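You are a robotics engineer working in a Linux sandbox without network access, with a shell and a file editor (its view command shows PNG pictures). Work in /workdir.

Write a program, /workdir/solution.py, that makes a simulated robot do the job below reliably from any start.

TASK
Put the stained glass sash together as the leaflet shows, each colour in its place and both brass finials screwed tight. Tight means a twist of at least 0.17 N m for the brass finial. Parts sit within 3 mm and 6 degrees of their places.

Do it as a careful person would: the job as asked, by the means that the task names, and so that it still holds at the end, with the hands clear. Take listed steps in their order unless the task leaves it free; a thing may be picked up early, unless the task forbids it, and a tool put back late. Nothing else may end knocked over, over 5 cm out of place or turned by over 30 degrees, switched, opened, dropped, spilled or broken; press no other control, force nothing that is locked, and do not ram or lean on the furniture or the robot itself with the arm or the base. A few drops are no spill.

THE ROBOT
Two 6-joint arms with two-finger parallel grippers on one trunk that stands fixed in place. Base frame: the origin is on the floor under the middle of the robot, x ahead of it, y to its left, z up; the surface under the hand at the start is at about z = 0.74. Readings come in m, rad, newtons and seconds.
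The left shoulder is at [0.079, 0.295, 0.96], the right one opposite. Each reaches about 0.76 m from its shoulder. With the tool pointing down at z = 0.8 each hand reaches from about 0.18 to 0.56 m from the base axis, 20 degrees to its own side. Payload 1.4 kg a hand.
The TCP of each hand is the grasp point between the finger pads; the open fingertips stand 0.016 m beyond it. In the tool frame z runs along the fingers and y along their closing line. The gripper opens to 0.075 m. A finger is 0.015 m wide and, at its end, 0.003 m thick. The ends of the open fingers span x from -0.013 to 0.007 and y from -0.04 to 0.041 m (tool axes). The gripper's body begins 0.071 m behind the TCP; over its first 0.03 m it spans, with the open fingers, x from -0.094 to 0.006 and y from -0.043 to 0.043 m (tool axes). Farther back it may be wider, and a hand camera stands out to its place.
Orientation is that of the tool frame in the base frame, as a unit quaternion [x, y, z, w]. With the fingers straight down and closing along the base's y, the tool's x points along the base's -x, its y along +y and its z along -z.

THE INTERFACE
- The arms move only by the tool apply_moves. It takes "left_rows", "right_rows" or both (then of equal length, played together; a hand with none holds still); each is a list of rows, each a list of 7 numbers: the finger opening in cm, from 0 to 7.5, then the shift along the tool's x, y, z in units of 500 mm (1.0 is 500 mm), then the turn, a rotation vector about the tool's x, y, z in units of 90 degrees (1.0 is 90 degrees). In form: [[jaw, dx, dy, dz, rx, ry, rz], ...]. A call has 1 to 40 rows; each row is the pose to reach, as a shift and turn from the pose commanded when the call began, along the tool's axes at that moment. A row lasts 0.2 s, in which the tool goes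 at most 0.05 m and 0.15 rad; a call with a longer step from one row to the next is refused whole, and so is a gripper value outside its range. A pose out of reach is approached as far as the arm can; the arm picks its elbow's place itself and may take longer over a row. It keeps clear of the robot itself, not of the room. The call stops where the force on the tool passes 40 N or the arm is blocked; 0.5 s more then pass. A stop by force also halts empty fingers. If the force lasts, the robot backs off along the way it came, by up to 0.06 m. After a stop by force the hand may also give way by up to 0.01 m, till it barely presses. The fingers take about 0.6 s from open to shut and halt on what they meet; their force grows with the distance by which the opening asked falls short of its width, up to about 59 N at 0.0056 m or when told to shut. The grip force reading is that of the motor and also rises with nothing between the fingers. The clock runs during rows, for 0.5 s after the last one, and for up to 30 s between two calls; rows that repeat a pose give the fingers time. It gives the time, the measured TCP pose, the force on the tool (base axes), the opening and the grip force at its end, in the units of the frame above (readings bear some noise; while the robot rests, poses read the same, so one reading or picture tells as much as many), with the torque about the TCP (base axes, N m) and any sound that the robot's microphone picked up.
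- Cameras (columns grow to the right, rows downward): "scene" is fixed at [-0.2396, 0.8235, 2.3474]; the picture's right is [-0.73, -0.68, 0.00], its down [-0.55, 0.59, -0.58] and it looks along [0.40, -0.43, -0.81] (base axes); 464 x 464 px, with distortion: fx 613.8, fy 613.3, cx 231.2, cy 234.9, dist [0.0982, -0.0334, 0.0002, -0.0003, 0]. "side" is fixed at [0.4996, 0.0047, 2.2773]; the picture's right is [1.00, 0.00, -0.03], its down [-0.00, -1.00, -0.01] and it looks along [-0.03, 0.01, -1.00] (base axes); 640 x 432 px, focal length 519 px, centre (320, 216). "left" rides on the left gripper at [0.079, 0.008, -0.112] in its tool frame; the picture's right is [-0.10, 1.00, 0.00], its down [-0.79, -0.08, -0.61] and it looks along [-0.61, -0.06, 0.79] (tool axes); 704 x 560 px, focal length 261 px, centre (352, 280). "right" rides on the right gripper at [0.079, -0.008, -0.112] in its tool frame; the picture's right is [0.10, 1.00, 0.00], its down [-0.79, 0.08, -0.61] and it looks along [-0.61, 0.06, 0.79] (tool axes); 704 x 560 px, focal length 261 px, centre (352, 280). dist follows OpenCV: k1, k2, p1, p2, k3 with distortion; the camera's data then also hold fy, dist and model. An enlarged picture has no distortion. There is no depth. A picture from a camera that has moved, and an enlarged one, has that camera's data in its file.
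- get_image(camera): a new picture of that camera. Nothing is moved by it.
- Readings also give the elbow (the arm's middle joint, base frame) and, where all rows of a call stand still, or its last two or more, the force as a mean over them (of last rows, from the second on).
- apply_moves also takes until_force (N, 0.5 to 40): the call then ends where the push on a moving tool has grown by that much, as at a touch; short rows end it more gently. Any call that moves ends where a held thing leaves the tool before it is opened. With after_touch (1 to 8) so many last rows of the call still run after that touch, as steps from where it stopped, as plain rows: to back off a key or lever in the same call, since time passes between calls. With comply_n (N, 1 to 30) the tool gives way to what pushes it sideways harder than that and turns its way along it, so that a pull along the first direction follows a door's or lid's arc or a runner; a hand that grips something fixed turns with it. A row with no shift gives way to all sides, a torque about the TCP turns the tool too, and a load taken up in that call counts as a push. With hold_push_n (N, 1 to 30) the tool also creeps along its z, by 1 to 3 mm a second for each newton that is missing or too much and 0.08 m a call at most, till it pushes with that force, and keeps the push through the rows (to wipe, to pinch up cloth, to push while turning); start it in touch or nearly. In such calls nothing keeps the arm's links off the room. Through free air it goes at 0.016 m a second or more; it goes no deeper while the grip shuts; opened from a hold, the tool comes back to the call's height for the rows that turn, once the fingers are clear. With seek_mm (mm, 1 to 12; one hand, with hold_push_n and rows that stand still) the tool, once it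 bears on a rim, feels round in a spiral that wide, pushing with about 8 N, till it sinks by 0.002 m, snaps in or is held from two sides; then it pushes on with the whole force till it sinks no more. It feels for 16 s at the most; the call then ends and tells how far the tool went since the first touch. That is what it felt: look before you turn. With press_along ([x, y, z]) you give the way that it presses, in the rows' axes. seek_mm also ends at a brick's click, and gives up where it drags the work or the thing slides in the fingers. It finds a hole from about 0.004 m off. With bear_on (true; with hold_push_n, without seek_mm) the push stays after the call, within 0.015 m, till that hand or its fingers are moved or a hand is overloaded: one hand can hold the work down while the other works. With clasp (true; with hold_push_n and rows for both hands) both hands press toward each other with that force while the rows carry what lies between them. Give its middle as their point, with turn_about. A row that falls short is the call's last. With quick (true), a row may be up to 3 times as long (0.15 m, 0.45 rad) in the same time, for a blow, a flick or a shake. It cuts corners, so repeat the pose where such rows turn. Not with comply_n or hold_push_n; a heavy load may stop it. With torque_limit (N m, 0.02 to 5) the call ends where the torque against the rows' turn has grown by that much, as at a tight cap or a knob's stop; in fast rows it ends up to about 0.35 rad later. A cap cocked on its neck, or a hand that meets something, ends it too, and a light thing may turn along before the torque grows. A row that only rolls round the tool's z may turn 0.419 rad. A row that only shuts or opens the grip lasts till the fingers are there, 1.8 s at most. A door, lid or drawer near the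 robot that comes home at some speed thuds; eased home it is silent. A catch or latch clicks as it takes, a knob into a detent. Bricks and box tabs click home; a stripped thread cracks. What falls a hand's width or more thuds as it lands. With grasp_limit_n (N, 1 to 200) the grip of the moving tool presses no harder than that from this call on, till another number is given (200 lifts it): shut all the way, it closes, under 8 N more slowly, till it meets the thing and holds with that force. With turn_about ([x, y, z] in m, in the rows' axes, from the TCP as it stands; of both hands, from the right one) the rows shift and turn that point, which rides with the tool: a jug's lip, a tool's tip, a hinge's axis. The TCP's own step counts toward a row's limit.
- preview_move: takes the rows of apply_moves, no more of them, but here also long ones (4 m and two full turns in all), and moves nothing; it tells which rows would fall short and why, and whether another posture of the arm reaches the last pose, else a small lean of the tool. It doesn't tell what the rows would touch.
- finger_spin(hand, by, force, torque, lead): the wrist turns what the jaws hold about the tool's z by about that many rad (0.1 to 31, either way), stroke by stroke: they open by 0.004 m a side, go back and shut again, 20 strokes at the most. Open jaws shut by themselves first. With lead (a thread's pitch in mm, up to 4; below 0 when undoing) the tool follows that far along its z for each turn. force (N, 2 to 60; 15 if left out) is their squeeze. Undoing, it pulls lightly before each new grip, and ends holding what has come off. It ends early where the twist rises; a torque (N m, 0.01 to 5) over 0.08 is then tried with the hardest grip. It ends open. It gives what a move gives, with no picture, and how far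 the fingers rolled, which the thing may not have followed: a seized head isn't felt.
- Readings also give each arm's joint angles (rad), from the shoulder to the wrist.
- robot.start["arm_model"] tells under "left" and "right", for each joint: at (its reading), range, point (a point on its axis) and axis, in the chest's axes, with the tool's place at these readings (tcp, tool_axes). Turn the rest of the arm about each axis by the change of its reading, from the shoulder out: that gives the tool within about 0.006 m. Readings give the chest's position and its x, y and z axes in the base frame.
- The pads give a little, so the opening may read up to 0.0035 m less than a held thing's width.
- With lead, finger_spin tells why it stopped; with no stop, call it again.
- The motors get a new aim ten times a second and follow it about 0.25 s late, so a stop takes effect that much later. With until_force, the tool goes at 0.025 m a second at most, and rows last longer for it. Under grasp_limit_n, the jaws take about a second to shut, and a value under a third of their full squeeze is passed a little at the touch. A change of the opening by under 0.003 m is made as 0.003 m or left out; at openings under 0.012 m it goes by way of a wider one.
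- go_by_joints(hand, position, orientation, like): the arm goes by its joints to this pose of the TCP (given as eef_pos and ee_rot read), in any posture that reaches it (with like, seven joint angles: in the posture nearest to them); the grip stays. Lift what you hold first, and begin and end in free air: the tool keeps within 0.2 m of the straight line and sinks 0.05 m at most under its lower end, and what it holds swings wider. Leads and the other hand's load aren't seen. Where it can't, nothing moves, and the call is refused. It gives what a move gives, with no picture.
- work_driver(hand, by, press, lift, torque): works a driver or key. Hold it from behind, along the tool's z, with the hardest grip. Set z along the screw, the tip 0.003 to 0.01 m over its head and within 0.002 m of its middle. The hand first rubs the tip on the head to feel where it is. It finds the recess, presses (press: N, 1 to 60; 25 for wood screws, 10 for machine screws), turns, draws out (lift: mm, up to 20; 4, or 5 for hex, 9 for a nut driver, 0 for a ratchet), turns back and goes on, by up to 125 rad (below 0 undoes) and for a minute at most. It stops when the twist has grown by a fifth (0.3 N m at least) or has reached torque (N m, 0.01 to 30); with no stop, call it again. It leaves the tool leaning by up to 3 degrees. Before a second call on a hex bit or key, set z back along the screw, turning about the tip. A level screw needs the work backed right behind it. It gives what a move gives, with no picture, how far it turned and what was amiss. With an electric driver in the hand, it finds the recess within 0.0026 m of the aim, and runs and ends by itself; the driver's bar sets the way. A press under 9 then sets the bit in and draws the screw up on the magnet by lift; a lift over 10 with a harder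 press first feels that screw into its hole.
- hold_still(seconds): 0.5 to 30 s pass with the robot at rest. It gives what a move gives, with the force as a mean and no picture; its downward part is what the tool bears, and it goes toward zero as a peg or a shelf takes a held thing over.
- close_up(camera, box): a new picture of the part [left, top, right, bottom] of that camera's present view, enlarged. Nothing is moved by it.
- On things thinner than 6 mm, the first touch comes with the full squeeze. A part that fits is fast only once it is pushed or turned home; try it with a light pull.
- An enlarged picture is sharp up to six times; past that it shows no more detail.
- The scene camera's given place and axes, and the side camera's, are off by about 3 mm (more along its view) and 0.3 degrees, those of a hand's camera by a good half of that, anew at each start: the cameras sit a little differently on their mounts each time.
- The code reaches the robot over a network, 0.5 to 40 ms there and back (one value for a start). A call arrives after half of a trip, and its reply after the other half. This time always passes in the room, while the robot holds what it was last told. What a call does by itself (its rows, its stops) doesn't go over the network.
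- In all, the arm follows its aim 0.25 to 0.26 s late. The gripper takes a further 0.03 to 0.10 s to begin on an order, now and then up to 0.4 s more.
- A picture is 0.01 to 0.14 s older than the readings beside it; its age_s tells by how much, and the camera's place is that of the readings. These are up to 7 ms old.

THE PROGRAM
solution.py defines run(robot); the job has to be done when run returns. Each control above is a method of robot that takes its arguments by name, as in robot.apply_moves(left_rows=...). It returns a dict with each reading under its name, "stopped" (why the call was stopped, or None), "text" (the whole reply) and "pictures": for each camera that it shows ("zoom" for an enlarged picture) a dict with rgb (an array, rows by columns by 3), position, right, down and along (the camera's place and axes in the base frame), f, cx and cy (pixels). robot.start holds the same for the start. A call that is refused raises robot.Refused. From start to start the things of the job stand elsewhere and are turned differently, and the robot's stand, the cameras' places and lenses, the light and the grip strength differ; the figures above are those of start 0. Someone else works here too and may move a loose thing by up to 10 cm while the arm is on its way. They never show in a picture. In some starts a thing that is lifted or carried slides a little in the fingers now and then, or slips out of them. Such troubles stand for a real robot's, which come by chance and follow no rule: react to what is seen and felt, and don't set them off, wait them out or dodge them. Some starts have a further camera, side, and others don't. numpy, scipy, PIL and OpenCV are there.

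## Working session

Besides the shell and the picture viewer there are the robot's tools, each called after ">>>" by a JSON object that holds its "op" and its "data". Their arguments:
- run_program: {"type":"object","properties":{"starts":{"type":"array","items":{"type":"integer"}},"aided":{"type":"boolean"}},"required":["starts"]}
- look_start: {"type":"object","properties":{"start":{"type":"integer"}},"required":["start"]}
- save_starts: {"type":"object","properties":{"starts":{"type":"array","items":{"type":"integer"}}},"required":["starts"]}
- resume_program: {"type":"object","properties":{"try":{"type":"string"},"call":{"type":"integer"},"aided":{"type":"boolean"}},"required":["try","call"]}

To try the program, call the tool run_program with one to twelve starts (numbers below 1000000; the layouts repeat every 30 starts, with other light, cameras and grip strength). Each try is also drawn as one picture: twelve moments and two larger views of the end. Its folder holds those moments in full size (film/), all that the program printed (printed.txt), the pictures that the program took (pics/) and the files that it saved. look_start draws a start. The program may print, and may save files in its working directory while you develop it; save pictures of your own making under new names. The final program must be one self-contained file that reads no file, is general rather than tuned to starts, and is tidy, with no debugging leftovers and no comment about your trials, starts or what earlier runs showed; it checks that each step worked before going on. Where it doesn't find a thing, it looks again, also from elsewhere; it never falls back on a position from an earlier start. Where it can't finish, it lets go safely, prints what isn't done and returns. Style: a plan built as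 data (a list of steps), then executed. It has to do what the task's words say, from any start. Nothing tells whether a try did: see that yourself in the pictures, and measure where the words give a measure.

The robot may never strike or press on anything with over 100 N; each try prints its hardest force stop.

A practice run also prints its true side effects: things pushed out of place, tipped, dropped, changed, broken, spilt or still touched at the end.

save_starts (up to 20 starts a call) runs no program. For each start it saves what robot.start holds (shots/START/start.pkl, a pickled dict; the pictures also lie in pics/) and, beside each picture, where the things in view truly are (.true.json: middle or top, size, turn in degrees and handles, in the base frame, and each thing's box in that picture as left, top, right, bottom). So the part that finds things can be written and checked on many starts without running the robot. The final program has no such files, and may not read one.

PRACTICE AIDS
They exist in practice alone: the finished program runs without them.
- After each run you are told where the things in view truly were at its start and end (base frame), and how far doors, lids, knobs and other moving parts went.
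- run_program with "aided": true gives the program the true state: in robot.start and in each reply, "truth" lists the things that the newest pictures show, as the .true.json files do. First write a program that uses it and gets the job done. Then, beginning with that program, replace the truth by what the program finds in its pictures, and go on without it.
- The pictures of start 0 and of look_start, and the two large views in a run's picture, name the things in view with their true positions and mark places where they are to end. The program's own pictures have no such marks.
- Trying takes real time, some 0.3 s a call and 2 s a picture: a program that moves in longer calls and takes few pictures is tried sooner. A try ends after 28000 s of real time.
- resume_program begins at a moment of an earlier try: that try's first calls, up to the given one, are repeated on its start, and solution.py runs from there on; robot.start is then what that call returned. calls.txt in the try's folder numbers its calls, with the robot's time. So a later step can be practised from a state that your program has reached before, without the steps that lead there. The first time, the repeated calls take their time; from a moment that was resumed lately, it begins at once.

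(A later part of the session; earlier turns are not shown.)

```bash
cd /workdir; cat src/f_search.py src/g_grasps.py src/h_hands.py
```

```text
# ---------------------------------------------------------------------------------------------------------------------
# Searching. Pixels are sorted by their hue, as log(red / green) and log(blue / green) less those of the table; a group of
# parts is then tried at many poses against the pixels that no known body explains.

HUES = np.array([[TABLE, 0, 0], [TABLE, 0.08, -0.07], [PAPER, 0.22, -0.14], [PAPER, 0.34, -0.27], [WOOD, 0.52, -0.46],
                 [WOOD, 0.66, -0.62], [BRASS, 0.18, -0.4], [BRASS, 0.22, -0.6], [BRASS, 0.38, -0.66], [BRASS, 0.5, -0.98],
                 [YELLOW, 0.53, -1.35], [RED, 1.35, -0.2], [GREEN, -0.6, -0.65], [BLUE, -0.15, 0.45]])
FINIAL_LYING = shift([-9 * MM, 0, 12.3 * MM]) @ turn(Y, np.pi / 2)
RESTS = {"finial": [FINIAL_LYING, np.eye(4)],
         "cross bar": [np.eye(4), shift([0, 7 * MM, 10 * MM]) @ turn(X, np.pi / 2)],
         "head rail": [np.eye(4), shift([0, 10 * MM, 15 * MM]) @ turn(X, np.pi / 2)],
         "upright": [shift([-85 * MM, 0, 10 * MM]) @ turn(Y, np.pi / 2), shift([0, 85 * MM, 12 * MM]) @ turn(X, np.pi / 2)],
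         **{colour + " pane": [shift([0, 32 * MM, 2 * MM]) @ turn(X, np.pi / 2)] for colour in GLASS}}
CONTENTS = {"rack": [("blue pane", shift([0, k * RACK_PITCH * MM, 6 * MM])) for k in (-1, 0, 1)],
            "block": [("upright", shift([0, s * 35 * MM, 6 * MM])) for s in (-1, 1)]}
SPOTS = grid(np.arange(0.1, 1.2, 0.01), np.arange(-1, 1, 0.01), [TABLE_Z]).reshape(110, 200, 3)


def rest_of(kind, T):
    """The way of lying or standing that is nearest to a pose."""
    rest = max(RESTS.get(kind, [np.eye(4)]), key=lambda rest: abs(rest[2, :3] @ T[2, :3]))
    return turn(X, np.pi * (rest[2, :3] @ T[2, :3] < 0)) @ rest


def at_rest(kind, T):
    """The pose in which a body comes to rest on the table when it is let go at T."""
    rest = rest_of(kind, T)
    T = T @ inverse(rest)
    yaw = np.arctan2(T[1, 0] - T[0, 1], T[0, 0] + T[1, 1])
    T = shift([*T[:2, 3], 0]) @ turn(Z, yaw % np.pi if kind == "frame" else yaw) @ rest
    return shift((TABLE_Z - apply(T, SHAPES[kind].box)[:, 2].min()) * Z) @ T


def log_colours(view):
    logs = np.log(cv2.blur(view.rgb, (3, 3)) + np.float32(8))
    return logs - logs[..., [1]] * [1, 0, 1]


def at_points(view, image, points, outside):
    """What an image of a view holds at points of the room."""
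    pixels, depths = view.project(points)
    column, row = np.moveaxis(np.clip(np.rint(pixels), 0, view.size - 1).astype(int), -1, 0)
    return np.where(view.shows(pixels, depths), image[row, column], outside)


def table_colour(view):
    points = grid(np.arange(0.3, 0.6, 0.01), np.arange(-0.5, 0.5, 0.01), [TABLE_Z])
    colours = np.column_stack([at_points(view, channel, points, np.nan) for channel in np.moveaxis(log_colours(view), -1, 0)])
    colours = colours[~np.isnan(colours[:, 0])]
    return np.median(colours[np.argsort(colours[:, 0] - colours[:, 2])[:len(colours) // 2]], axis=0)


def materials_in(view):
    """The material of each pixel. What is grey and dark may be the robot, and so may hide anything."""
    colours = log_colours(view) - view.camera.table_colour
    labels = HUES[cdist(colours[..., ::2].reshape(-1, 2), HUES[:, 1:]).argmin(axis=1), 0].astype(np.uint8).reshape(colours.shape[:2])
    return np.where((labels == PAPER) & (colours[..., 1] < 0.15), np.uint8(UNKNOWN), labels)


def silhouette(view, parts):
    """The pixels that some solids, each with its pose, cover."""
    covered = np.zeros(view.size[::-1], np.uint8)
    for solids, T in parts:
        for hull in solids.hulls:
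            pixels, depths = view.project(apply(T, hull.points))
            if depths.min() > 0.03:
                cv2.fillConvexPoly(covered, cv2.convexHull(np.rint(pixels).astype(np.int32)), 1)
    return covered


def unexplained(view, labels, scene):
    """The materials of the pixels, with those of the known parts blanked out."""
    covered = silhouette(view, [(body.shape.rough, T) for body, T in scene.poses(scene.all("leaflet")).items()])
    size = 2 * int(view.f / 130) + 1
    return np.where((cv2.dilate(covered, np.ones((size, size))) > 0) & (labels != TABLE), np.uint8(UNKNOWN), labels)


def largest_patch(marks):
    """The spots of SPOTS that make up the largest solid patch of the marked ones."""
    _, pieces, sizes, _ = cv2.connectedComponentsWithStats(cv2.morphologyEx(np.uint8(marks), cv2.MORPH_OPEN, np.ones((4, 4))))
    return SPOTS[pieces == 1 + np.argmax([*sizes[1:, -1], 0])]


class Template:
    """Points in a body at rest and in those it carries, which should show their materials, and points round it, which shouldn't."""

    def __init__(self, group, rest):
        self.group, self.rest, self.material = group, rest, group[0].shape.material
        parts = [(body.shape, rest @ inverse(group[0].pose()) @ body.pose()) for body in group]
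        self.inner = [(shape.material, apply(T, shape.inner)) for shape, T in parts]
        self.corners = np.vstack([apply(T, shape.box) for shape, T in parts])
        foot = bounding_box(self.corners[:8])[[0, 2, 6, 4]] * [1, 1, 0]
        self.radius = np.linalg.norm(np.ptp(foot, axis=0)) / 2
        foot += np.sign(foot - foot.mean(axis=0)) * 0.014
        self.ring = np.vstack([along(a, b, self.radius / 3) for a, b in zip(foot, np.roll(foot, 1, axis=0))])

    def scores(self, view, maps, spots, yaws):
        """How well the pixels bear out each pose, by spot and yaw; 1 at best."""
        def mean(material, points):
            turned = apply(turn(Z, yaws), points)
            return np.vstack([at_points(view, maps[material], some[:, None, None] + turned, 0).mean(axis=-1)
                              for some in np.array_split(spots, 1 + len(spots) * turned.size // 1000000)])

        inside = np.mean([mean(material, points) for material, points in self.inner], axis=0)
        return (inside - 0.7 * mean(PAPER, self.ring)) * np.minimum(1, mean(TABLE, self.ring) / 0.4)

    def search(self, scene, view, labels):
        """The best few poses on the table, each with its score."""
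        labels = unexplained(view, labels, scene)
        maps = {TABLE: labels == TABLE, PAPER: np.isin(labels, (self.material, PAPER))}
        for material, _ in self.inner:
            matching = np.isin(labels, list(GLASS.values()) if material in GLASS.values() else material)
            maps[material] = cv2.GaussianBlur(np.where(matching, 1, -1.0 * np.isin(labels, (TABLE, PAPER))), (0, 0), 1)
        step, size = max(self.radius / 14, 4 * MM), int(view.f * self.radius) | 1
        spots, yaws = grid(np.arange(0.15, 0.95, step), np.arange(-0.8, 0.8, step), [TABLE_Z]), np.arange(0, 2 * np.pi, step / self.radius)
        near = np.min([cv2.dilate(np.uint8(maps[material] > 0.3), np.ones((size, size))) for material in (self.material, TABLE)], axis=0)
        spots = spots[(at_points(view, near, spots + 0.01 * Z, 0) > 0) & (scene.inside_table(spots) > self.radius ** 2 * 2)]
        scores = self.scores(view, maps, spots, yaws) if len(spots) else np.zeros(1)
        found = []
        while len(found) < 4 and scores.max() > 0.1:
            k, j = np.unravel_index(scores.argmax(), scores.shape)
            fine_spots, fine_yaws = spots[k] + step / 3 * grid(range(-3, 4), range(-3, 4), [0]), yaws[j] + np.linspace(-1, 1, 7) * step / self.radius
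            fine = self.scores(view, maps, fine_spots, fine_yaws)
            best = np.unravel_index(fine.argmax(), fine.shape)
            found.append((fine[best], shift(fine_spots[best[0]]) @ turn(Z, fine_yaws[best[1]])))
            scores[np.linalg.norm(spots - spots[k], axis=1) < max(0.025, self.radius / 4)] = 0
        return found

    def refined(self, scene, view, labels, T):
        """For a small part in a close view, the pose near T whose silhouette covers most of what isn't table."""
        labels = unexplained(view, labels, scene)
        evidence = np.select([labels == self.material, labels == TABLE], [1, -1], 0.1).astype(np.float32)
        shape, best = self.group[0].shape, (0, T)
        for P in T @ turn(Z, np.arange(0, 360, 10) * DEG):
            drawn = silhouette(view, [(shape, P @ self.rest)])
            x, y, w, h = cv2.boundingRect(drawn)
            if drawn.any():
                _, score, _, (left, top) = cv2.minMaxLoc(cv2.matchTemplate(evidence, np.float32(drawn[y:y + h, x:x + w]), cv2.TM_CCORR))
                rays = view.rays(view.project(P[None, :3, 3])[0] + [[0, 0], [left - x, top - y]])
                way = np.diff(rays / rays[:, 2:] * (TABLE_Z - view.camera.pose()[2, 3]), axis=0)[0]
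                if score > best[0] and np.linalg.norm(way) < 0.03:
                    best = score, shift(way) @ P
        return best[1]


def glass_of(view, labels, T):
    """The kind of the pane that stands at T."""
    seen = at_points(view, labels, apply(T, grid(np.linspace(-0.03, 0.03, 15), [0], np.linspace(0.04, 0.06, 6))), UNKNOWN)
    return max(GLASS, key=lambda colour: np.sum(seen == GLASS[colour])) + " pane"


# ---------------------------------------------------------------------------------------------------------------------
# Grasps: poses of the tool in a part's axes. A rough grasp isn't square to the part; it serves only to fetch it nearer.

Grasps = namedtuple("Grasps", "poses points widths openings costs rough")
FINGERTIP, PADS = np.array([1.5, 0, 16]) * MM, np.zeros(3)
MASSES = {"frame": 0.38, "rail": 0.11, "upright": 0.04, "finial": 0.07, "bar": 0.01, "pane": 0.05, "block": 0.11}


def grasp_family(width, points, tilts, yaws=(0, 180), leans=(0,), best_tilt=0, by=FINGERTIP, cost=0.0, rough_opening=None,
                 axes=np.eye(4)):
    """Grasps that bring the tool's point 'by' to one of the points (mm); a tilt turns the fingers away from the camera."""
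    angles = grid(yaws, tilts, leans)
    point, (yaw, tilt, lean) = np.repeat(points, len(angles), axis=0), np.tile(angles.T, len(points))
    poses = shift(point * MM) @ turn(Z, yaw * DEG) @ turn(X, lean * DEG) @ turn(Y, np.pi - tilt * DEG) @ shift(-by)
    each = np.ones(len(poses))
    return Grasps(inverse(axes) @ poses, apply(inverse(axes), point * MM), width * MM * each, min((rough_opening or width + 16) * MM, OPEN) * each,
                  cost + ((tilt - best_tilt) / 45) ** 2 + (lean / 12) ** 2, each * bool(rough_opening) > 0)


def joined(*families):
    return Grasps(*map(np.concatenate, zip(*families)))


def chosen(grasps, which):
    return Grasps(*(field[which] for field in grasps))


def askew(angle):
    return angle, -angle, 180 + angle, 180 - angle


def make_grasps():
    stiles, shaft, tilts = grid((-134.5, 134.5), [0], (70, 105, 140)), grid([0], [0], (75, 95, 115, 135)), np.arange(-30, 51, 5)
    slots, lying = (-RACK_PITCH, 0, RACK_PITCH), dict(by=FINGERTIP / 2, axes=FINIAL_LYING)
    upright, lying_upright = (joined(grasp_family(24, shaft, angles, best_tilt=best, by=by),
                                     grasp_family(20, shaft, angles, (90, 270), best_tilt=best, by=by, cost=0.1))
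                              for angles, best, by in ((np.arange(-55, 56, 10), 25, PADS), (np.arange(60, 131, 10), 80, 0.75 * FINGERTIP)))
    by_the_ends = [grasp_family(65.7, grid([0], (-8, -9.5), [7]), (-50, 36, 44, 50, 56, 68), (90, 270), cost=5, rough_opening=75,
                                axes=turn(Z, yaw)) for yaw in (0, np.pi)]
    pane = grasp_family(4, grid(np.arange(-24, 25, 3), [0], [54]), np.arange(-15, 41, 5), best_tilt=10)
    by_the_edges = [grasp_family(64, grid((-28, 0, 28), [0], [0.8 + 6.5 * abs(np.sin(tilt * DEG))]), [tilt], axes=RESTS["red pane"][0])
                    for tilt in tilts]
    return {
        "upright": upright, "lying upright": lying_upright,
        "cross bar": joined(grasp_family(20, grid(np.arange(-18, 19, 6), [0], [7.5]), tilts, best_tilt=10),
                            grasp_family(20, [[0, 0, 7.5]], tilts[2::2], leans=(-17, -9, 9, 17), cost=1, rough_opening=33),
                            grasp_family(20, [[0, 0, 7.5]], tilts[6::2], askew(20), (-9, 0, 9), cost=2, rough_opening=46),
                            grasp_family(20, [[0, 0, 7]], tilts[6::2], askew(40), cost=4, rough_opening=66),
                            grasp_family(20, grid((-26, 26), [0], [7.5]), tilts[-4:], cost=2, rough_opening=36),
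                            grasp_family(14, [[0, 0, 8]], tilts, rough_opening=30, axes=RESTS["cross bar"][1]), *by_the_ends),
        "block": grasp_family(60, grid([0], (-30, 0, 30), [10]), np.arange(-20, 41, 10), (90, 270)),
        "head rail": grasp_family(30, grid(np.arange(-90, 91, 15), [0], [6]), np.arange(-20, 41, 10)),
        "finial": joined(grasp_family(24, [[0, 0, 4]], [0], np.arange(0, 360, 30)),
                         grasp_family(24, [[0, 0, 9]], (-20, 20, 30, 40), np.arange(0, 360, 30), by=FINGERTIP / 2),
                         grasp_family(24, [[-1.5, 0, 15]], tilts, **lying),
                         grasp_family(24, [[-1.5, 0, 15]], tilts, askew(15), cost=1, rough_opening=44, **lying),
                         grasp_family(24, [[-1.5, 0, 15]], tilts, askew(30), cost=2, rough_opening=46, **lying),
                         grasp_family(32, [[7, 0, 15]], tilts, (90, 270) + askew(75), cost=3, rough_opening=52, **lying)),
        "frame": joined(grasp_family(40, grid(np.arange(-30, 31, 15), [0], [13]), np.arange(-10, 31, 10)),
                        grasp_family(27, stiles, np.arange(-10, 71, 10), (90, 270), best_tilt=30, by=PADS, cost=0.5),
                        grasp_family(24, stiles, np.arange(0, 71, 10), best_tilt=30, by=PADS, cost=3)),
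        "rack": grasp_family(19.8, grid((-20, 0, 20), slots, [11]), np.arange(-20, 31, 10), leans=(-8, -4, 0, 4, 8)),
        "hooked pane": grasp_family(16, grid([0], slots, [56]), (0, 10), leans=(-30, -22, -14, 14, 22, 30), rough_opening=34),
        **{name + " pane": pane for name in GLASS}, **{f"lying {name} pane": joined(*by_the_edges) for name in GLASS}}


GRASPS = make_grasps()
FINIAL_GRASP = GRASPS["finial"].poses[0]


def posture_costs(q):
    """Grows near the ends of the joints; infinite for postures out of reach."""
    tight = np.maximum(0, [0.75 - q[..., 2], 4 * (q[..., 3] - 1.42), np.abs(q[..., 5]) - 1.75])
    return np.nan_to_num(2 * tight.sum(axis=0), nan=np.inf, posinf=np.inf)


def reach_costs(arm, T, grasps, standing, lift, costs, enough):
    """Adds to each grasp's cost that of taking or leaving a body at T, and of lifting it from there. The cheapest grasps are
    checked till enough of them are found free; the cost of all others is infinite."""
    tools, checked = T @ grasps.poses, np.full(len(costs), np.inf)
    able = np.flatnonzero(np.isfinite(costs) & (tools[:, 2, 2] < -0.3))
    out = way_out(tools[able])
    q = arm.solve(shift(np.array([0 * out, 0.02 * out, 0.045 * out, 0 * out + lift * Z])) @ tools[able])
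    costs = costs[able] + posture_costs(q).max(axis=0)
    order = np.argsort(costs)[:np.isfinite(costs).sum()]
    for k in np.split(order, range(enough, len(order), 30)):
        for postures in (q[:1], q[1:]):
            if len(k):
                openings = np.tile(grasps.openings[able[k]], len(postures))
                gap = hand_gaps(arm, postures[:, k].reshape(-1, 6), openings, standing, 2 * MM).reshape(-1, len(k)).min(axis=0)
                costs[k] += 150 * np.maximum(0, 6 * MM - gap)
                k = k[gap > 2.5 * MM]
        checked[able[k]] = costs[k]
        if np.isfinite(checked).sum() >= enough:
            break
    return checked


# ---------------------------------------------------------------------------------------------------------------------
# Looking and moving about.

REST = np.array([-0.6, -0.1, 1.3, 1.45, np.pi / 2, 0])
TRAVEL_PACE = 0.042


class Lost(Trouble):
    def __init__(self, body):
        super().__init__(f"the {body} isn't where it was")
        self.body = body


def corners(*bodies):
    return np.vstack([apply(body.pose(), body.shape.box) for body in bodies])


def unsettle(body, mm):
    """Allows that a body has shifted by about so many mm: between the fingers, with its holder, or on the table."""
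    if isinstance(body.carrier, Arm):
        body.loosen(doubt([mm, 0.1 * mm, mm], [0.2 * mm, 1.2 * mm, 0.2 * mm]), inverse(body.relative()))
    elif body.carrier:
        body.loosen(doubt([0.3, 0.2, 0.1], 0.2) * max(1, mm))
        unsettle(body.carrier, mm)
    else:
        body.loosen(table_doubt(body.pose(), mm, min(mm * 0.05 / body.shape.radius, 30)))


class Hands:
    def __init__(self, robot):
        self.robot, self.scene = robot, Scene(robot)
        self.arms = self.scene.arms

    def picture(self, camera, points=None, border=0.02):
        """A view from a camera, enlarged to the points and a border round them."""
        whole = camera.whole
        corner, size = np.zeros(2), whole.size
        if points is not None:
            pixels, depths = whole.project(points)
            reach = border * whole.f / max(depths.min(), 0.05)
            low, high = np.clip([pixels.min(axis=0) - reach, pixels.max(axis=0) + reach], 0, whole.size)
            size = whole.size * np.clip(np.max((high - low) / whole.size), 1 / 6, 1)
            corner = np.clip((low + high - size) / 2, 0, whole.size - size)
        if size[0] > 0.8 * whole.size[0] and camera.carrier:
            reply, name = self.robot.get_image(camera=camera.kind), camera.kind
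        else:
            reply, name = self.robot.close_up(camera=camera.kind, box=np.r_[corner, corner + size].astype(int).tolist()), "zoom"
        return View(reply["pictures"][name], camera)

    def locate(self, bodies, arms, spots=None, leeway=0.7, needed=1.0):
        """Looks at bodies, or at spots of them, and corrects the model. They are expected to have shifted by a leeway (mm);
        failing that, farther, or the cameras aren't quite where they seem, or what is held has slid down in the fingers.
        The first body has to be seen; the others may lie out of sight."""
        scene, first = self.scene, bodies[0]
        views = [self.picture(arm.camera, spot) for arm in arms for spot in spots or [corners(*bodies)]]
        slips = np.arange(6 * MM, min(0.045, 0.6 * first.shape.radius), 6 * MM) if isinstance(first.carrier, Arm) else []
        before, tried = scene.save(), []
        for mm, astray, slip in [(leeway, [], 0), (4, [], 0), (leeway, arms, 0), (11, [], 0), *[(4, [], slip) for slip in slips]]:
            if slip:
                first.local = shift(slip * unit(first.carrier.pose()[2, :3] * [-1, 0, -1])) @ first.local
            for body in bodies:
                unsettle(body, mm)
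            for arm in astray:
                arm.mistrust()
            supports = fit(scene, views, scene.bodies)
            shares = [certainty(supports, body) if body in supports or body is first else 2.1 for body in bodies]
            merit = np.mean(shares) + 2 * np.mean(list(supports.values()) or [0]) - 0.1 * min(len(tried), 3) - 0.2 * bool(astray)
            tried.append((merit - 9 * (min(shares) < needed), shares, scene.save()))
            scene.restore(before)
            if min(shares) > 2 and np.median(list(supports.values())) > SEEN_WELL:
                break
        _, shares, after = max(tried, key=lambda result: result[0])
        if min(shares) < needed:
            raise Lost(bodies[np.argmin(shares)])
        scene.restore(after)

    def travel(self, arm, goal, alone=False):
        """Goes to a posture through free air; the other arm makes way if it has to."""
        other = arm.other
        if np.isnan(goal).any():
            raise Trouble(f"the {arm} can't reach that far")
        if np.abs(goal - arm.q).max() < 0.02:
            return
        if arm.astray:
            arm.resume()
        way = np.linspace(arm.q, goal, 8)[1:]
        if not alone and arm_gaps(arm, way, other.balls()).min() < ARMS_APART + 0.045 and not self.scene.held(other):
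            try:
                self.travel(other, REST, alone=True)
            except NoWay:
                self.travel(arm, REST, alone=True)
                self.travel(other, REST, alone=True)
        arm.follow(find_path(self.scene, arm, goal), TRAVEL_PACE)

    def withdraw(self, arm, way):
        """Backs an open hand off in a straight line till nothing is between its fingers."""
        tools = shift(np.arange(0.02, 0.15, 0.01)[:, None] * way) @ arm.pose()
        q = arm.solve(tools, margin=0.4)
        reached = ~np.isnan(q).any(axis=1)
        if reached.any():
            clear = hand_gaps(arm, q[reached], 0, self.scene.poses()) > 0.015
            arm.glide(tools[reached][clear.argmax() if clear.any() else -1])

    def watch(self, arm, points, busy=(), along=None, distances=(0.25, 0.3, 0.35, 0.42)):
        """Brings a hand's camera to where it sees the points, best along a line, clear of the other arm's busy postures."""
        scene, other, target = self.scene, arm.other, points.mean(axis=0)
        heading, dip, distance, roll, aside = grid(np.arange(0, 360, 15) * DEG, np.array([15, 30, 45, 60, 80]) * DEG, distances,
                                                   (-0.9, -0.45, 0, 0.45, 0.9), (0, 15 * DEG)).T
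        eyes = shift(target) @ turn(Z, heading) @ turn(Y, np.pi / 2 + dip) @ shift(-distance[:, None] * Z)
        q = arm.solve(eyes @ turn(Z, roll) @ turn(Y, aside) @ shift(-arm.camera.local[:3, 3]), margin=1.5)
        q = np.vstack([q[~np.isnan(q).any(axis=1)], arm.q])
        cameras = arm.links(q)[:, 6] @ arm.camera.local
        sights = apply(inverse(cameras), [target])[:, 0]
        costs = 3 * np.linalg.norm(sights, axis=1) + 0.15 * np.linalg.norm(q - arm.q, axis=1) + 0.2 * np.any(q != arm.q, axis=1)
        costs[(unit(sights) @ unit(np.array([0, -0.45, 1])) < 0.93) | (sights[:, 2] < 0.8 * min(distances) - 0.03)] = np.inf
        if along is not None:
            costs += 2 * (1 - (unit(target - cameras[:, :3, 3]) @ along) ** 2)
        hiding, standing, barred = other.balls(), scene.poses(), 0
        balls = np.vstack([hiding, *[other.balls(posture) for posture in busy if not np.isnan(posture).any()]])
        for k in np.argsort(costs)[:np.isfinite(costs).sum()]:
            eye = cameras[k, :3, 3]
            if (np.mean(ball_hits(eye, points - eye, hiding) > 1) > 0.7 and arm_gaps(arm, q[k][None], balls)[0] > ARMS_APART + 0.005
                    and hand_gaps(arm, q[k][None], arm.width, standing)[0] > 0.02):
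                with contextlib.suppress(NoWay):
                    self.travel(arm, q[k], alone=True)
                    return [arm]
                barred += 1
                if barred > 2:
                    break
        return []
```

```bash
cd /workdir; cat src/i_plan.py
```

```text
# ---------------------------------------------------------------------------------------------------------------------
# The steps of the leaflet. A part's seat lies at x along the frame and z above the table. The other numbers are heights
# over the seat: at 'entry' the part first meets the frame, at 'inside' it can't catch on anything any more, and from
# 'fall' on it may be let go, where the wedge-shaped fingers can't follow it down between the uprights. All in mm.
# A finial's seat is the start of its thread.

Step = namedtuple("Step", "kind x z entry inside fall")
RAIL_SURFACE, THREAD = STILE_TOP + 20, 5.8
STEPS = [
    *[Step("upright", x, 9, 17, 9, 0) for x in (-MORTISE_X, MORTISE_X)],
    *[Step(colour + " pane", x, 26, 137, 129, 48) for colour, x in (("blue", BAY_X), ("red", 0), ("blue", -BAY_X))],
    *[Step("cross bar", x, 86.7, 76.3, 68, 30) for x in (-BAY_X, 0, BAY_X)],
    *[Step(colour + " pane", x, 97.4, 65.6, 58, 0) for colour, x in (("yellow", BAY_X), ("green", 0), ("yellow", -BAY_X))],
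    Step("head rail", 0, STILE_TOP, 32, 3.5, 0),
    *[Step("finial", x, RAIL_SURFACE + THREAD, 6.2, 2.7, 0) for x in (-STUD_X, STUD_X)],
]
SHELVING = Step("any part", 0, 0, 15, 7, 0)


def seat_of(step, height=0.0):
    return shift([step.x * MM, 0, step.z * MM + height])


def twists_of(kind):
    """The turns about the upright axis that leave a part as it is."""
    return turn(Z, np.arange(0, 360, 15 if kind == "finial" else 180) * DEG)


# ---------------------------------------------------------------------------------------------------------------------
# Planning, on tables of poses: which hand takes a part and how, and what has to be moved first to bring it in reach.

Carry = namedtuple("Carry", "body arm grasp goal cost holder", defaults=[None])
Placed = namedtuple("Placed", "shape name")
LEVEL_LOADS, FIXTURES = ("frame", "rack"), ("rack", "block", "leaflet")
ON_ITS_SIDE = shift(38 * MM * Z) @ turn(Z, [0, 0, np.pi, np.pi]) @ turn(Y, 2 * [np.pi / 2, -np.pi / 2]) @ shift(-32 * MM * Z)
STANCES = {"upright": ("block", twists_of("upright")), **{name + " pane": ("rack", ON_ITS_SIDE) for name in GLASS}}


def slides(body, grasp):
    """Whether a load is slid over the table, as the grasp couldn't hold it level."""
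    return body.kind in LEVEL_LOADS and grasp.widths < 0.025


def ways_to_lay(kind, T):
    """The rests in which a part may be set down. A cross bar on its side can be turned far enough to fall flat."""
    rest = rest_of(kind, T)
    if kind == "cross bar" and abs(rest[2, 2]) < 0.5:
        return [turn(X, 15 * DEG * rest[2, 1]), rest]
    return [rest]


def lift_of(body):
    return 0.024 if isinstance(body.carrier, Body) else 0.008


def riders(standing, body):
    """A body and what it carries, as far as the plan hasn't taken that off."""
    return [b for b, T in standing.items() if b is body or isinstance(b, Body) and b.rides_on(body)
            and np.allclose(inverse(standing[body]) @ T, inverse(body.pose()) @ b.pose(), atol=0.01)]


def moved(standing, body, T):
    """The poses after a body has been put at T, along with what it carries."""
    return {**standing, **{b: T @ inverse(standing[body]) @ standing[b] for b in riders(standing, body)}}


def without(standing, *bodies):
    gone = [b for body in bodies for b in riders(standing, body)]
    return {b: T for b, T in standing.items() if b not in gone}


def swept(body, start, goal):
    """The room that a body needs to slide from one pose to another."""
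    return {Placed(body.shape, (body, k)): T for k, T in enumerate(between(start, goal, 5))}


def elbow_room(body, T):
    """The room that a hand needs round a small part."""
    return {Placed(SHAPES["rack"], (body, k)): shift([*T[:2, 3], TABLE_Z]) @ turn(Z, k * np.pi / 2) for k in (0, 1)}


def is_near(body, standing, others, distance):
    return gaps(apply(standing[body], body.shape.skin)[None], 0, others)[0] < distance


def built_before(step):
    """The frame and the parts that are in it when a step begins, in the frame's axes."""
    return {Placed(SHAPES["frame"], None): np.eye(4), **{Placed(SHAPES[s.kind], s): seat_of(s) for s in STEPS[:STEPS.index(step)]}}


def lowest_heights(step, grasps, opening):
    """For each grasp (in the seat's axes), how near to the seat the hand can bring the part; infinite if not near enough."""
    heights = np.r_[np.arange(0, step.fall + 1, 2), np.linspace(step.fall + 8, step.entry + 20, 3)] * MM
    built, hand = built_before(step), hand_balls(opening)
    free = np.ones(len(grasps), bool)
    lowest = np.full(len(grasps), np.inf)
    for height in heights[::-1]:
        free[free] = gaps(apply(seat_of(step, height) @ grasps[free], hand[:, :3]), hand[:, 3], built) > 1.5 * MM
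        lowest[free & (height <= step.fall * MM)] = height
    return lowest


def stroke_angles(arm, seat):
    """The longest clockwise run of angles, 200 degrees at the most, at which a hand can hold a finial on its stud."""
    angles = np.arange(360, -360, -5) * DEG
    q = arm.solve(seat @ shift([[-THREAD * MM * Z], [0.03 * Z]]) @ turn(Z, angles) @ FINIAL_GRASP)
    able = np.flatnonzero(np.isfinite(posture_costs(q)).all(axis=0))
    run = max(np.split(able, np.flatnonzero(np.diff(able) > 1) + 1), key=len)
    spare = max(0, len(run) - 41) // 2
    return angles[run[spare:len(run) - spare]]


class Planner:
    def __init__(self, scene, frame):
        self.scene, self.frame, self.falls, self.seats, self.site = scene, frame, {}, {}, np.eye(4)
        self.random, self.variety = np.random.default_rng(0), 0.0

    def taking_costs(self, arm, body, grasps, standing, costs, enough):
        """The cost of each grasp for taking a body; varied after a failure, so that another way gets its turn."""
        costs = costs + self.random.uniform(0, self.variety, len(costs))
        return reach_costs(arm, standing[body], grasps, standing, lift_of(body), costs, enough)

    def seat_costs(self, arm, step, site):
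        """The cost of each twist and grasp of the part for setting it into the frame at that site."""
        grasps = GRASPS[step.kind]
        poses, square = twists_of(step.kind)[:, None] @ grasps.poses, ~grasps.rough
        if step not in self.falls:
            self.falls[step] = np.full(poses.shape[:2], np.inf)
            falls = lowest_heights(step, poses[:, square].reshape(-1, 4, 4), grasps.widths[square].max() + 4 * MM)
            self.falls[step][:, square] = falls.reshape(len(poses), -1)
        if not np.array_equal(site, self.site):
            self.site, self.seats = site, {}
        if (arm, step) not in self.seats:
            liking = {"head rail": 15 * np.abs(grasps.points[:, 0]), "upright": 8 * grasps.points[:, 2], "finial": grasps.poses[:, 2, 2] + 1}
            costs = grasps.costs + liking.get(step.kind, 0) + 80 * self.falls[step]
            able = np.isfinite(costs)
            heights = np.array([self.falls[step][able], np.full(able.sum(), (step.entry + 22) * MM)])
            q = arm.solve(site @ shift(heights[..., None] * Z) @ seat_of(step) @ poses[able], margin=1.3)
            costs[able] += posture_costs(q).max(axis=0) + 0.1 * np.nan_to_num(np.abs(q[0, :, 4] - np.pi / 2))
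            self.seats[arm, step] = costs
        return self.seats[arm, step]

    def fitting(self, step, part, standing):
        """The best way to take a part and set it into the frame, or None."""
        site, grasps, twists, ways = standing[self.frame], GRASPS[part.kind], twists_of(part.kind), []
        for arm in self.scene.arms:
            costs = self.seat_costs(arm, step, site)
            least = costs.min(axis=0)
            costs = costs + self.taking_costs(arm, part, grasps, standing, least, 4) - np.where(np.isfinite(least), least, 0)
            twist, k = np.unravel_index(np.argsort(costs, axis=None)[:min(16, np.isfinite(costs).sum())], costs.shape)
            if len(k):
                q = arm.solve(site @ seat_of(step, step.entry * MM) @ twists[twist] @ grasps.poses[k], margin=0)
                free = hand_gaps(arm, q, grasps.widths[k], without(standing, part)) > 0
                ways += [Carry(part, arm, chosen(grasps, j), seat_of(step) @ twists[i], costs[i, j], self.frame)
                         for i, j in zip(twist[free], k[free])]
        return min(ways, key=lambda way: way.cost, default=None)

    def level_path(self, arm, body, grasp, standing, goal):
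        """Poses along which a heavy body can be carried level to the goal, or None."""
        start, others = standing[body], without(standing, body)
        load, step, share = load_points(self.scene, body), as_twist(inverse(start) @ goal), np.linspace(0, 1, 25)
        leads = (1, 2, 0.5) if abs(step[5]) > 0.3 else (1,)
        for height, lead in itertools.product((0.001,) if slides(body, grasp) else (0.008, 0.045, 0.07, 0.1), leads):
            poses = shift(height * Z) @ start @ shift(np.outer(share, step[:3])) @ turn(Z, share ** lead * step[5])
            q = arm.solve(poses @ grasp.poses)
            if np.isnan(q).any() or np.abs(np.diff(q, axis=0)).max() > 0.5:
                continue
            room = np.minimum(gaps(apply(poses, load), 0, others), hand_gaps(arm, q, grasp.widths, others, 0.02))
            if np.all(room > np.minimum(0.012, np.minimum(room[0] + 0.03 * share, room[-1] + 0.03 * share[::-1]) - 3 * MM)):
                return poses
        return None

    def carrying(self, body, standing, goals, worth=lambda goal: 0, grasps=None, enough=1):
        """The best way to carry a body to one of the first few goals that will do; worth(goal) is the cost of leaving it there."""
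        grasps, takes, found = grasps or GRASPS[body.kind], [], []
        for arm in self.scene.arms:
            costs = self.taking_costs(arm, body, grasps, standing, grasps.costs, 40)
            able = np.flatnonzero(np.isfinite(costs))
            if len(able) and len(goals):
                q = arm.solve(goals[:, None] @ grasps.poses[able[::1 + len(able) * len(goals) // 8000]])
                takes.append((arm, costs, np.isfinite(posture_costs(q)).any(axis=1)))
        for k in np.flatnonzero(np.any([reach for _, _, reach in takes] or [[False]], axis=0))[:50]:
            after, ways = moved(standing, body, goals[k]), []
            for arm, costs, reach in takes:
                total = reach_costs(arm, goals[k], grasps, after, 0.02, costs, 6) if reach[k] else []
                ways += [Carry(body, arm, chosen(grasps, j), goals[k], total[j]) for j in np.flatnonzero(np.isfinite(total))]
            further = worth(goals[k]) if ways else np.inf
            for way in sorted(ways, key=lambda way: way.cost)[:8] if np.isfinite(further) else []:
                if body.kind not in LEVEL_LOADS or self.level_path(way.arm, body, way.grasp, standing, way.goal) is not None:
                    found.append(way._replace(cost=way.cost + further))
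                    break
            if len(found) >= enough:
                break
        return min(found, key=lambda way: way.cost, default=None)

    def free_places(self, body, rest, worlds):
        """Poses on the table that keep clear of everything in each of these worlds; the handier ones first."""
        spots = grid(np.arange(0.24, 0.62, 0.02), np.arange(-0.56, 0.57, 0.02), [TABLE_Z])
        goals = (shift(spots) @ turn(Z, self.random.uniform(0, 2 * np.pi, (4, len(spots))))).reshape(-1, 4, 4) @ rest
        points = apply(goals, body.shape.skin[::1 + len(body.shape.skin) // 30])
        goals[:, 2, 3] += TABLE_Z - points[..., 2].min(axis=1)
        points[..., 2] = TABLE_Z + 4 * MM
        room = np.min([gaps(points, 0.02, without(world, body)) + 0.02 for world in worlds], axis=0)
        reach = np.min([np.abs(np.linalg.norm(goals[:, :2, 3] - arm_base(hand)[:2], axis=1) - 0.37) for hand in SIDE], axis=0)
        costs = 4 * reach - 20 * room + np.abs(goals[:, 1, 3]) + self.random.uniform(0, 0.4, len(goals))
        usable = np.flatnonzero((room > 0.022) & (self.scene.inside_table(points).min(axis=1) > 0.03))
        return goals[usable[np.argsort(costs[usable])]]

    def errand(self, step, part, now, later, reserved):
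        """A move, to be made now, that brings a part nearer to being fitted when the table looks as it will later."""
        def fitted_from(goal):
            way = self.fitting(step, part, {**later, part: goal})
            return way.cost if way else np.inf

        def taken_from(goal):
            return min(self.taking_costs(arm, part, grasps, {**now, part: goal}, square_costs, 2).min() for arm in fitters)

        grasps = GRASPS[part.kind]
        square_costs = np.where(grasps.rough, np.inf, grasps.costs)
        fitters = [arm for arm in self.scene.arms if np.isfinite(self.seat_costs(arm, step, later[self.frame])).any()]
        for worlds, worth in (([now, {**later, **reserved}], fitted_from), ([now], taken_from)):
            for rest in ways_to_lay(part.kind, now[part]):
                goals = self.free_places(part, rest, worlds)
                near = [np.linalg.norm(goals[:, :2, 3] - arm_base(arm.hand)[:2], axis=1) < 0.53 for arm in fitters]
                move = self.carrying(part, now, goals[np.any(near, axis=0)], lambda goal: worth(at_rest(part.kind, goal)), enough=3)
                if move:
                    return move
        return None

    def shelving(self, step, part, standing):
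        """The best way to stand a fallen part in a free slot from which it can be fitted, or None."""
        (kind, stances), grasps, ways = STANCES[part.kind], GRASPS["lying " + part.kind], []
        slots = [(holder, slot) for holder in self.scene.all(kind) for _, slot in CONTENTS[kind]
                 if gaps(apply(standing[holder] @ slot, [[0, 0, 0.03]])[None], 0, standing)[0] > 0]
        for arm in self.scene.arms:
            costs = self.taking_costs(arm, part, grasps, standing, grasps.costs, 60)
            for (holder, slot), stance in itertools.product(slots, stances) if np.isfinite(costs).any() else []:
                after = {**standing, part: standing[holder] @ slot @ stance}
                total = reach_costs(arm, after[part], grasps, after, 0.04, costs, 1)
                if np.isfinite(total).any() and self.fitting(step, part, after):
                    ways.append(Carry(part, arm, chosen(grasps, total.argmin()), slot @ stance, total.min(), holder))
        return min(ways, key=lambda way: way.cost, default=None)

    def raising(self, step, part, now, later, reserved):
        """Like an errand, for a pane or an upright that has fallen: it is stood in a slot, or first laid where that can be done."""
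        def shelved_from(goal):
            way = self.shelving(step, part, {**now, part: goal})
            return way.cost if way else np.inf

        goals = self.free_places(part, rest_of(part.kind, now[part]), [now])
        return self.shelving(step, part, now) or self.carrying(part, now, goals, shelved_from, GRASPS["lying " + part.kind])

    def station(self, rack, jobs, standing):
        """The nearest place for a rack from which its panes can be fitted with ease, or else the first few of them."""
        nearer, aside, yaw = grid(np.arange(0, 0.22, 0.01), np.arange(-0.09, 0.091, 0.015), (-0.25, 0, 0.25)).T
        order = np.argsort(np.hypot(nearer, 1.3 * aside) + 0.1 * np.abs(yaw))
        goals = (shift(np.column_stack([-nearer, aside, 0 * yaw])) @ standing[rack] @ turn(Z, yaw))[order]
        points, start, others = apply(goals, rack.shape.skin[::4]), apply(standing[rack], rack.shape.skin[::4]), without(standing, rack)
        on_the_way = np.min([gaps(start + share * (points - start), 0, others) for share in (0.25, 0.5, 0.75)], axis=0)
        goals = goals[(gaps(points, 0, others) > 0.015) & (on_the_way > 0.012) & (self.scene.inside_table(points).min(axis=1) > 0.02)]
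        easy = []
        for step, pane in jobs:
            able = {arm: np.isfinite(self.seat_costs(arm, step, standing[self.frame])).any(axis=0) for arm in self.scene.arms}
            easy.append(np.any([(posture_costs(arm.solve(goals[:, None] @ pane.relative() @ GRASPS[pane.kind].poses[k][::1 + k.sum() // 20]))
                                 < 0.1).any(axis=1) for arm, k in able.items()], axis=0))
        for count in range(len(jobs), 0, -1):
            for goal in goals[np.all(easy[:count], axis=0)][:60:2]:
                if all(self.fitting(step, pane, moved(standing, rack, goal)) for step, pane in jobs[:count]):
                    return goal
        return None

    def sliding(self, rack, standing, goals):
        """A way to slide a rack to one of the goals; where its cleats are out of reach, to draw it nearer by the top of a pane."""
        hooks, T = GRASPS["hooked pane"], standing[rack]
        hooks = chosen(hooks, gaps(apply(T, hooks.points)[:, None], 0, standing) < 0)
        nearer = T @ shift(np.outer((0.07, 0.055, 0.04), -np.sign(T[0, 1]) * Y))
        nearer = nearer[gaps(apply(nearer, rack.shape.skin), 0, without(standing, rack)) > 0.01]
        far = goals[0, 0, 3] < T[0, 3] - 0.04
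        return self.carrying(rack, standing, goals) or far and self.carrying(rack, standing, nearer, grasps=hooks)

    def jobs(self, steps, standing):
        """Gives each step its part: of a kind, the farther left a part stands, the farther left its seat."""
        parts = {}
        for kind in {step.kind for step in steps}:
            loose = sorted((body for body in self.scene.all(kind) if body.carrier is not self.frame), key=lambda b: standing[b][1, 3])
            parts.update(zip(sorted((step for step in steps if step.kind == kind), key=lambda step: step.x), loose))
        return [(step, parts[step]) for step in steps]

    def heavy_move(self, body, goal, now):
        if gaps(apply(goal, body.shape.skin)[None], 0, without(now, body))[0] < 8 * MM:
            return None
        if body is not self.frame:
            return self.sliding(body, now, goal[None])
        return self.carrying(body, now, goal @ twists_of("frame")[:1 + (len(riders(now, body)) == 1)], enough=2)

    def empty_blocks(self, standing):
        return [block for block in self.scene.all("block") if len(riders(standing, block)) == 1]

    def targets(self, site, jobs, now):
        """Where the frame and the racks have to go, as far as they aren't there, and the room to be kept free for that."""
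        targets, reserved, bare = {}, {}, without(now, *[part for _, part in jobs if not part.carrier])
        if not np.allclose(site, now[self.frame]):
            targets[self.frame] = reserved[Placed(self.frame.shape, (self.frame, None))] = site
            way = self.heavy_move(self.frame, site, bare)
            if way and slides(self.frame, way.grasp):
                reserved.update(swept(self.frame, now[self.frame], way.goal))
        bare = moved(bare, self.frame, site)
        for rack in self.scene.all("rack"):
            panes = [(step, pane) for step, pane in jobs if pane.carrier is rack]
            if all(self.fitting(step, pane, without(bare, *self.scene.all("block"))) for step, pane in panes):
                continue
            goal = self.station(rack, panes, bare)
            if self.empty_blocks(now) and (goal is None or not self.heavy_move(rack, goal, bare)):
                goal = self.station(rack, panes, without(bare, *self.empty_blocks(now)))
            if goal is not None:
                targets[rack] = goal
                reserved.update(swept(rack, now[rack], goal))
        return targets, reserved

    def next_move(self, site, jobs, now, targets, reserved, given_up):
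        """The light things are moved first, while the middle of the table is free. One that can't be is given up
        till its neighbours have made room."""
        later = now
        for body, goal in targets.items():
            later = moved(later, body, goal)
        for block in self.empty_blocks(now):
            if is_near(block, now, reserved, 0.012):
                return self.carrying(block, now, self.free_places(block, np.eye(4), [now, {**later, **reserved}]))
        for step, part in jobs:
            if not part.carrier and part not in given_up and (is_near(part, now, reserved, 0.014) or not self.fitting(step, part, later)):
                move = (self.raising if part.kind in STANCES else self.errand)(step, part, now, later, reserved)
                if not move:
                    given_up.add(part)
                    reserved.update(elbow_room(part, now[part]))
                return move or self.next_move(site, jobs, now, targets, reserved, given_up)
            later = {**later, part: site @ seat_of(step)}
        return next(filter(None, (self.heavy_move(body, goal, now) for body, goal in reversed(targets.items()))), None)

    def preparation(self, site, jobs, now):
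        """The moves that make room and bring the parts in reach and the frame to the site, and the table after them."""
        (targets, reserved), moves, given_up = self.targets(site, jobs, now), [], set()
        while len(moves) < 16 and (move := self.next_move(site, jobs, now, targets, reserved, given_up)):
            moves.append(move)
            goal = now[move.holder] @ move.goal if move.holder else at_rest(move.body.kind, move.goal)
            now = moved(now, move.body, site if move.body is self.frame else goal)
            if move.body.kind != "rack" or not move.grasp.rough:
                targets.pop(move.body, None)
                reserved = {key: T for key, T in reserved.items() if key.name[0] is not move.body}
            given_up = {part for _, part in jobs if sum(other.body is part for other in moves) > 2}
        return moves, now

    def rehearse(self, site, jobs, now):
        """The moves to be made now for a site, and how many steps stay in doubt even if more is moved when their turn comes."""
        (moves, now), doubtful = self.preparation(site, jobs, now), 0
        if not np.allclose(site, now[self.frame]):
            return moves, len(jobs)
        for number, (step, part) in enumerate(jobs):
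            if not self.fitting(step, part, now):
                now = self.preparation(site, jobs[number:], now)[1] if number else now
                doubtful += 0.01 if self.fitting(step, part, now) else 1
            now = {**now, part: site @ seat_of(step)}
        return moves, doubtful

    def sites(self, standing):
        """Places for the frame, the most promising first."""
        x, y, yaw = grid(np.arange(0.33, 0.455, 0.01), np.arange(-0.1, 0.101, 0.0125), np.arange(70, 111, 10) * DEG).T
        sites = shift(np.column_stack([x, y, 0 * x + TABLE_Z])) @ turn(Z, yaw)
        points = apply(sites, self.frame.shape.skin[self.frame.shape.skin[:, 2] < 0.01][::2])
        costs = 12 * np.abs(x - 0.37) + 6 * np.abs(y) + 1.5 * np.abs(yaw - np.pi / 2)
        costs[self.scene.inside_table(points).min(axis=1) < 0.02] = np.inf
        for body, T in without(standing, self.frame).items():
            if body.carrier is None:
                room = gaps(points, 0.02, {body: T}) + 0.02
                costs += np.where(room < 0.012, np.inf, 30 * (0.05 - room)) if body.kind in FIXTURES else 0.4 * (room < 0.012) + 0.3 * (room < 0.035)
        tried = np.zeros((0, 3))
        for k in np.argsort(costs)[:np.isfinite(costs).sum()]:
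            if np.all(np.linalg.norm((tried - [x[k], y[k], yaw[k]]) * [1, 1, 0.12], axis=1) > 0.024):
                tried = np.vstack([tried, [x[k], y[k], yaw[k]]])
                yield sites[k]

    def serves(self, site, steps):
        """Whether the seats of these steps are in reach with the frame at that site, and the finials can be turned there."""
        arms = self.scene.arms
        return (all(any(len(stroke_angles(arm, site @ seat_of(step))) > 15 for arm in arms) for step in STEPS[-2:])
                and all(any(np.isfinite(self.seat_costs(arm, step, site)).any() for arm in arms) for step in steps))

    def best_preparation(self, steps, earlier_site):
        """A site for the frame, and the moves that make things ready for these steps there. The frame stays if it can."""
        now, plans, errors = self.scene.poses(), [], shift([[0, 0, 0], [0.005, 0.005, 0], [0.005, -0.005, 0]])
        sites = itertools.chain((site for site in (now[self.frame], earlier_site) if self.serves(site, steps)),
                                (site for site in self.sites(now) if all(self.serves(T, steps) for T in errors @ site)))
        for site in itertools.islice(sites, 8):
            moves, doubtful = self.rehearse(site, self.jobs(steps, now), now)
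            plans.append((doubtful, site, moves))
            if doubtful < 1:
                break
        if not plans:
            raise Trouble("there is no room for the frame")
        return min(plans, key=lambda plan: plan[0])[1:]
```

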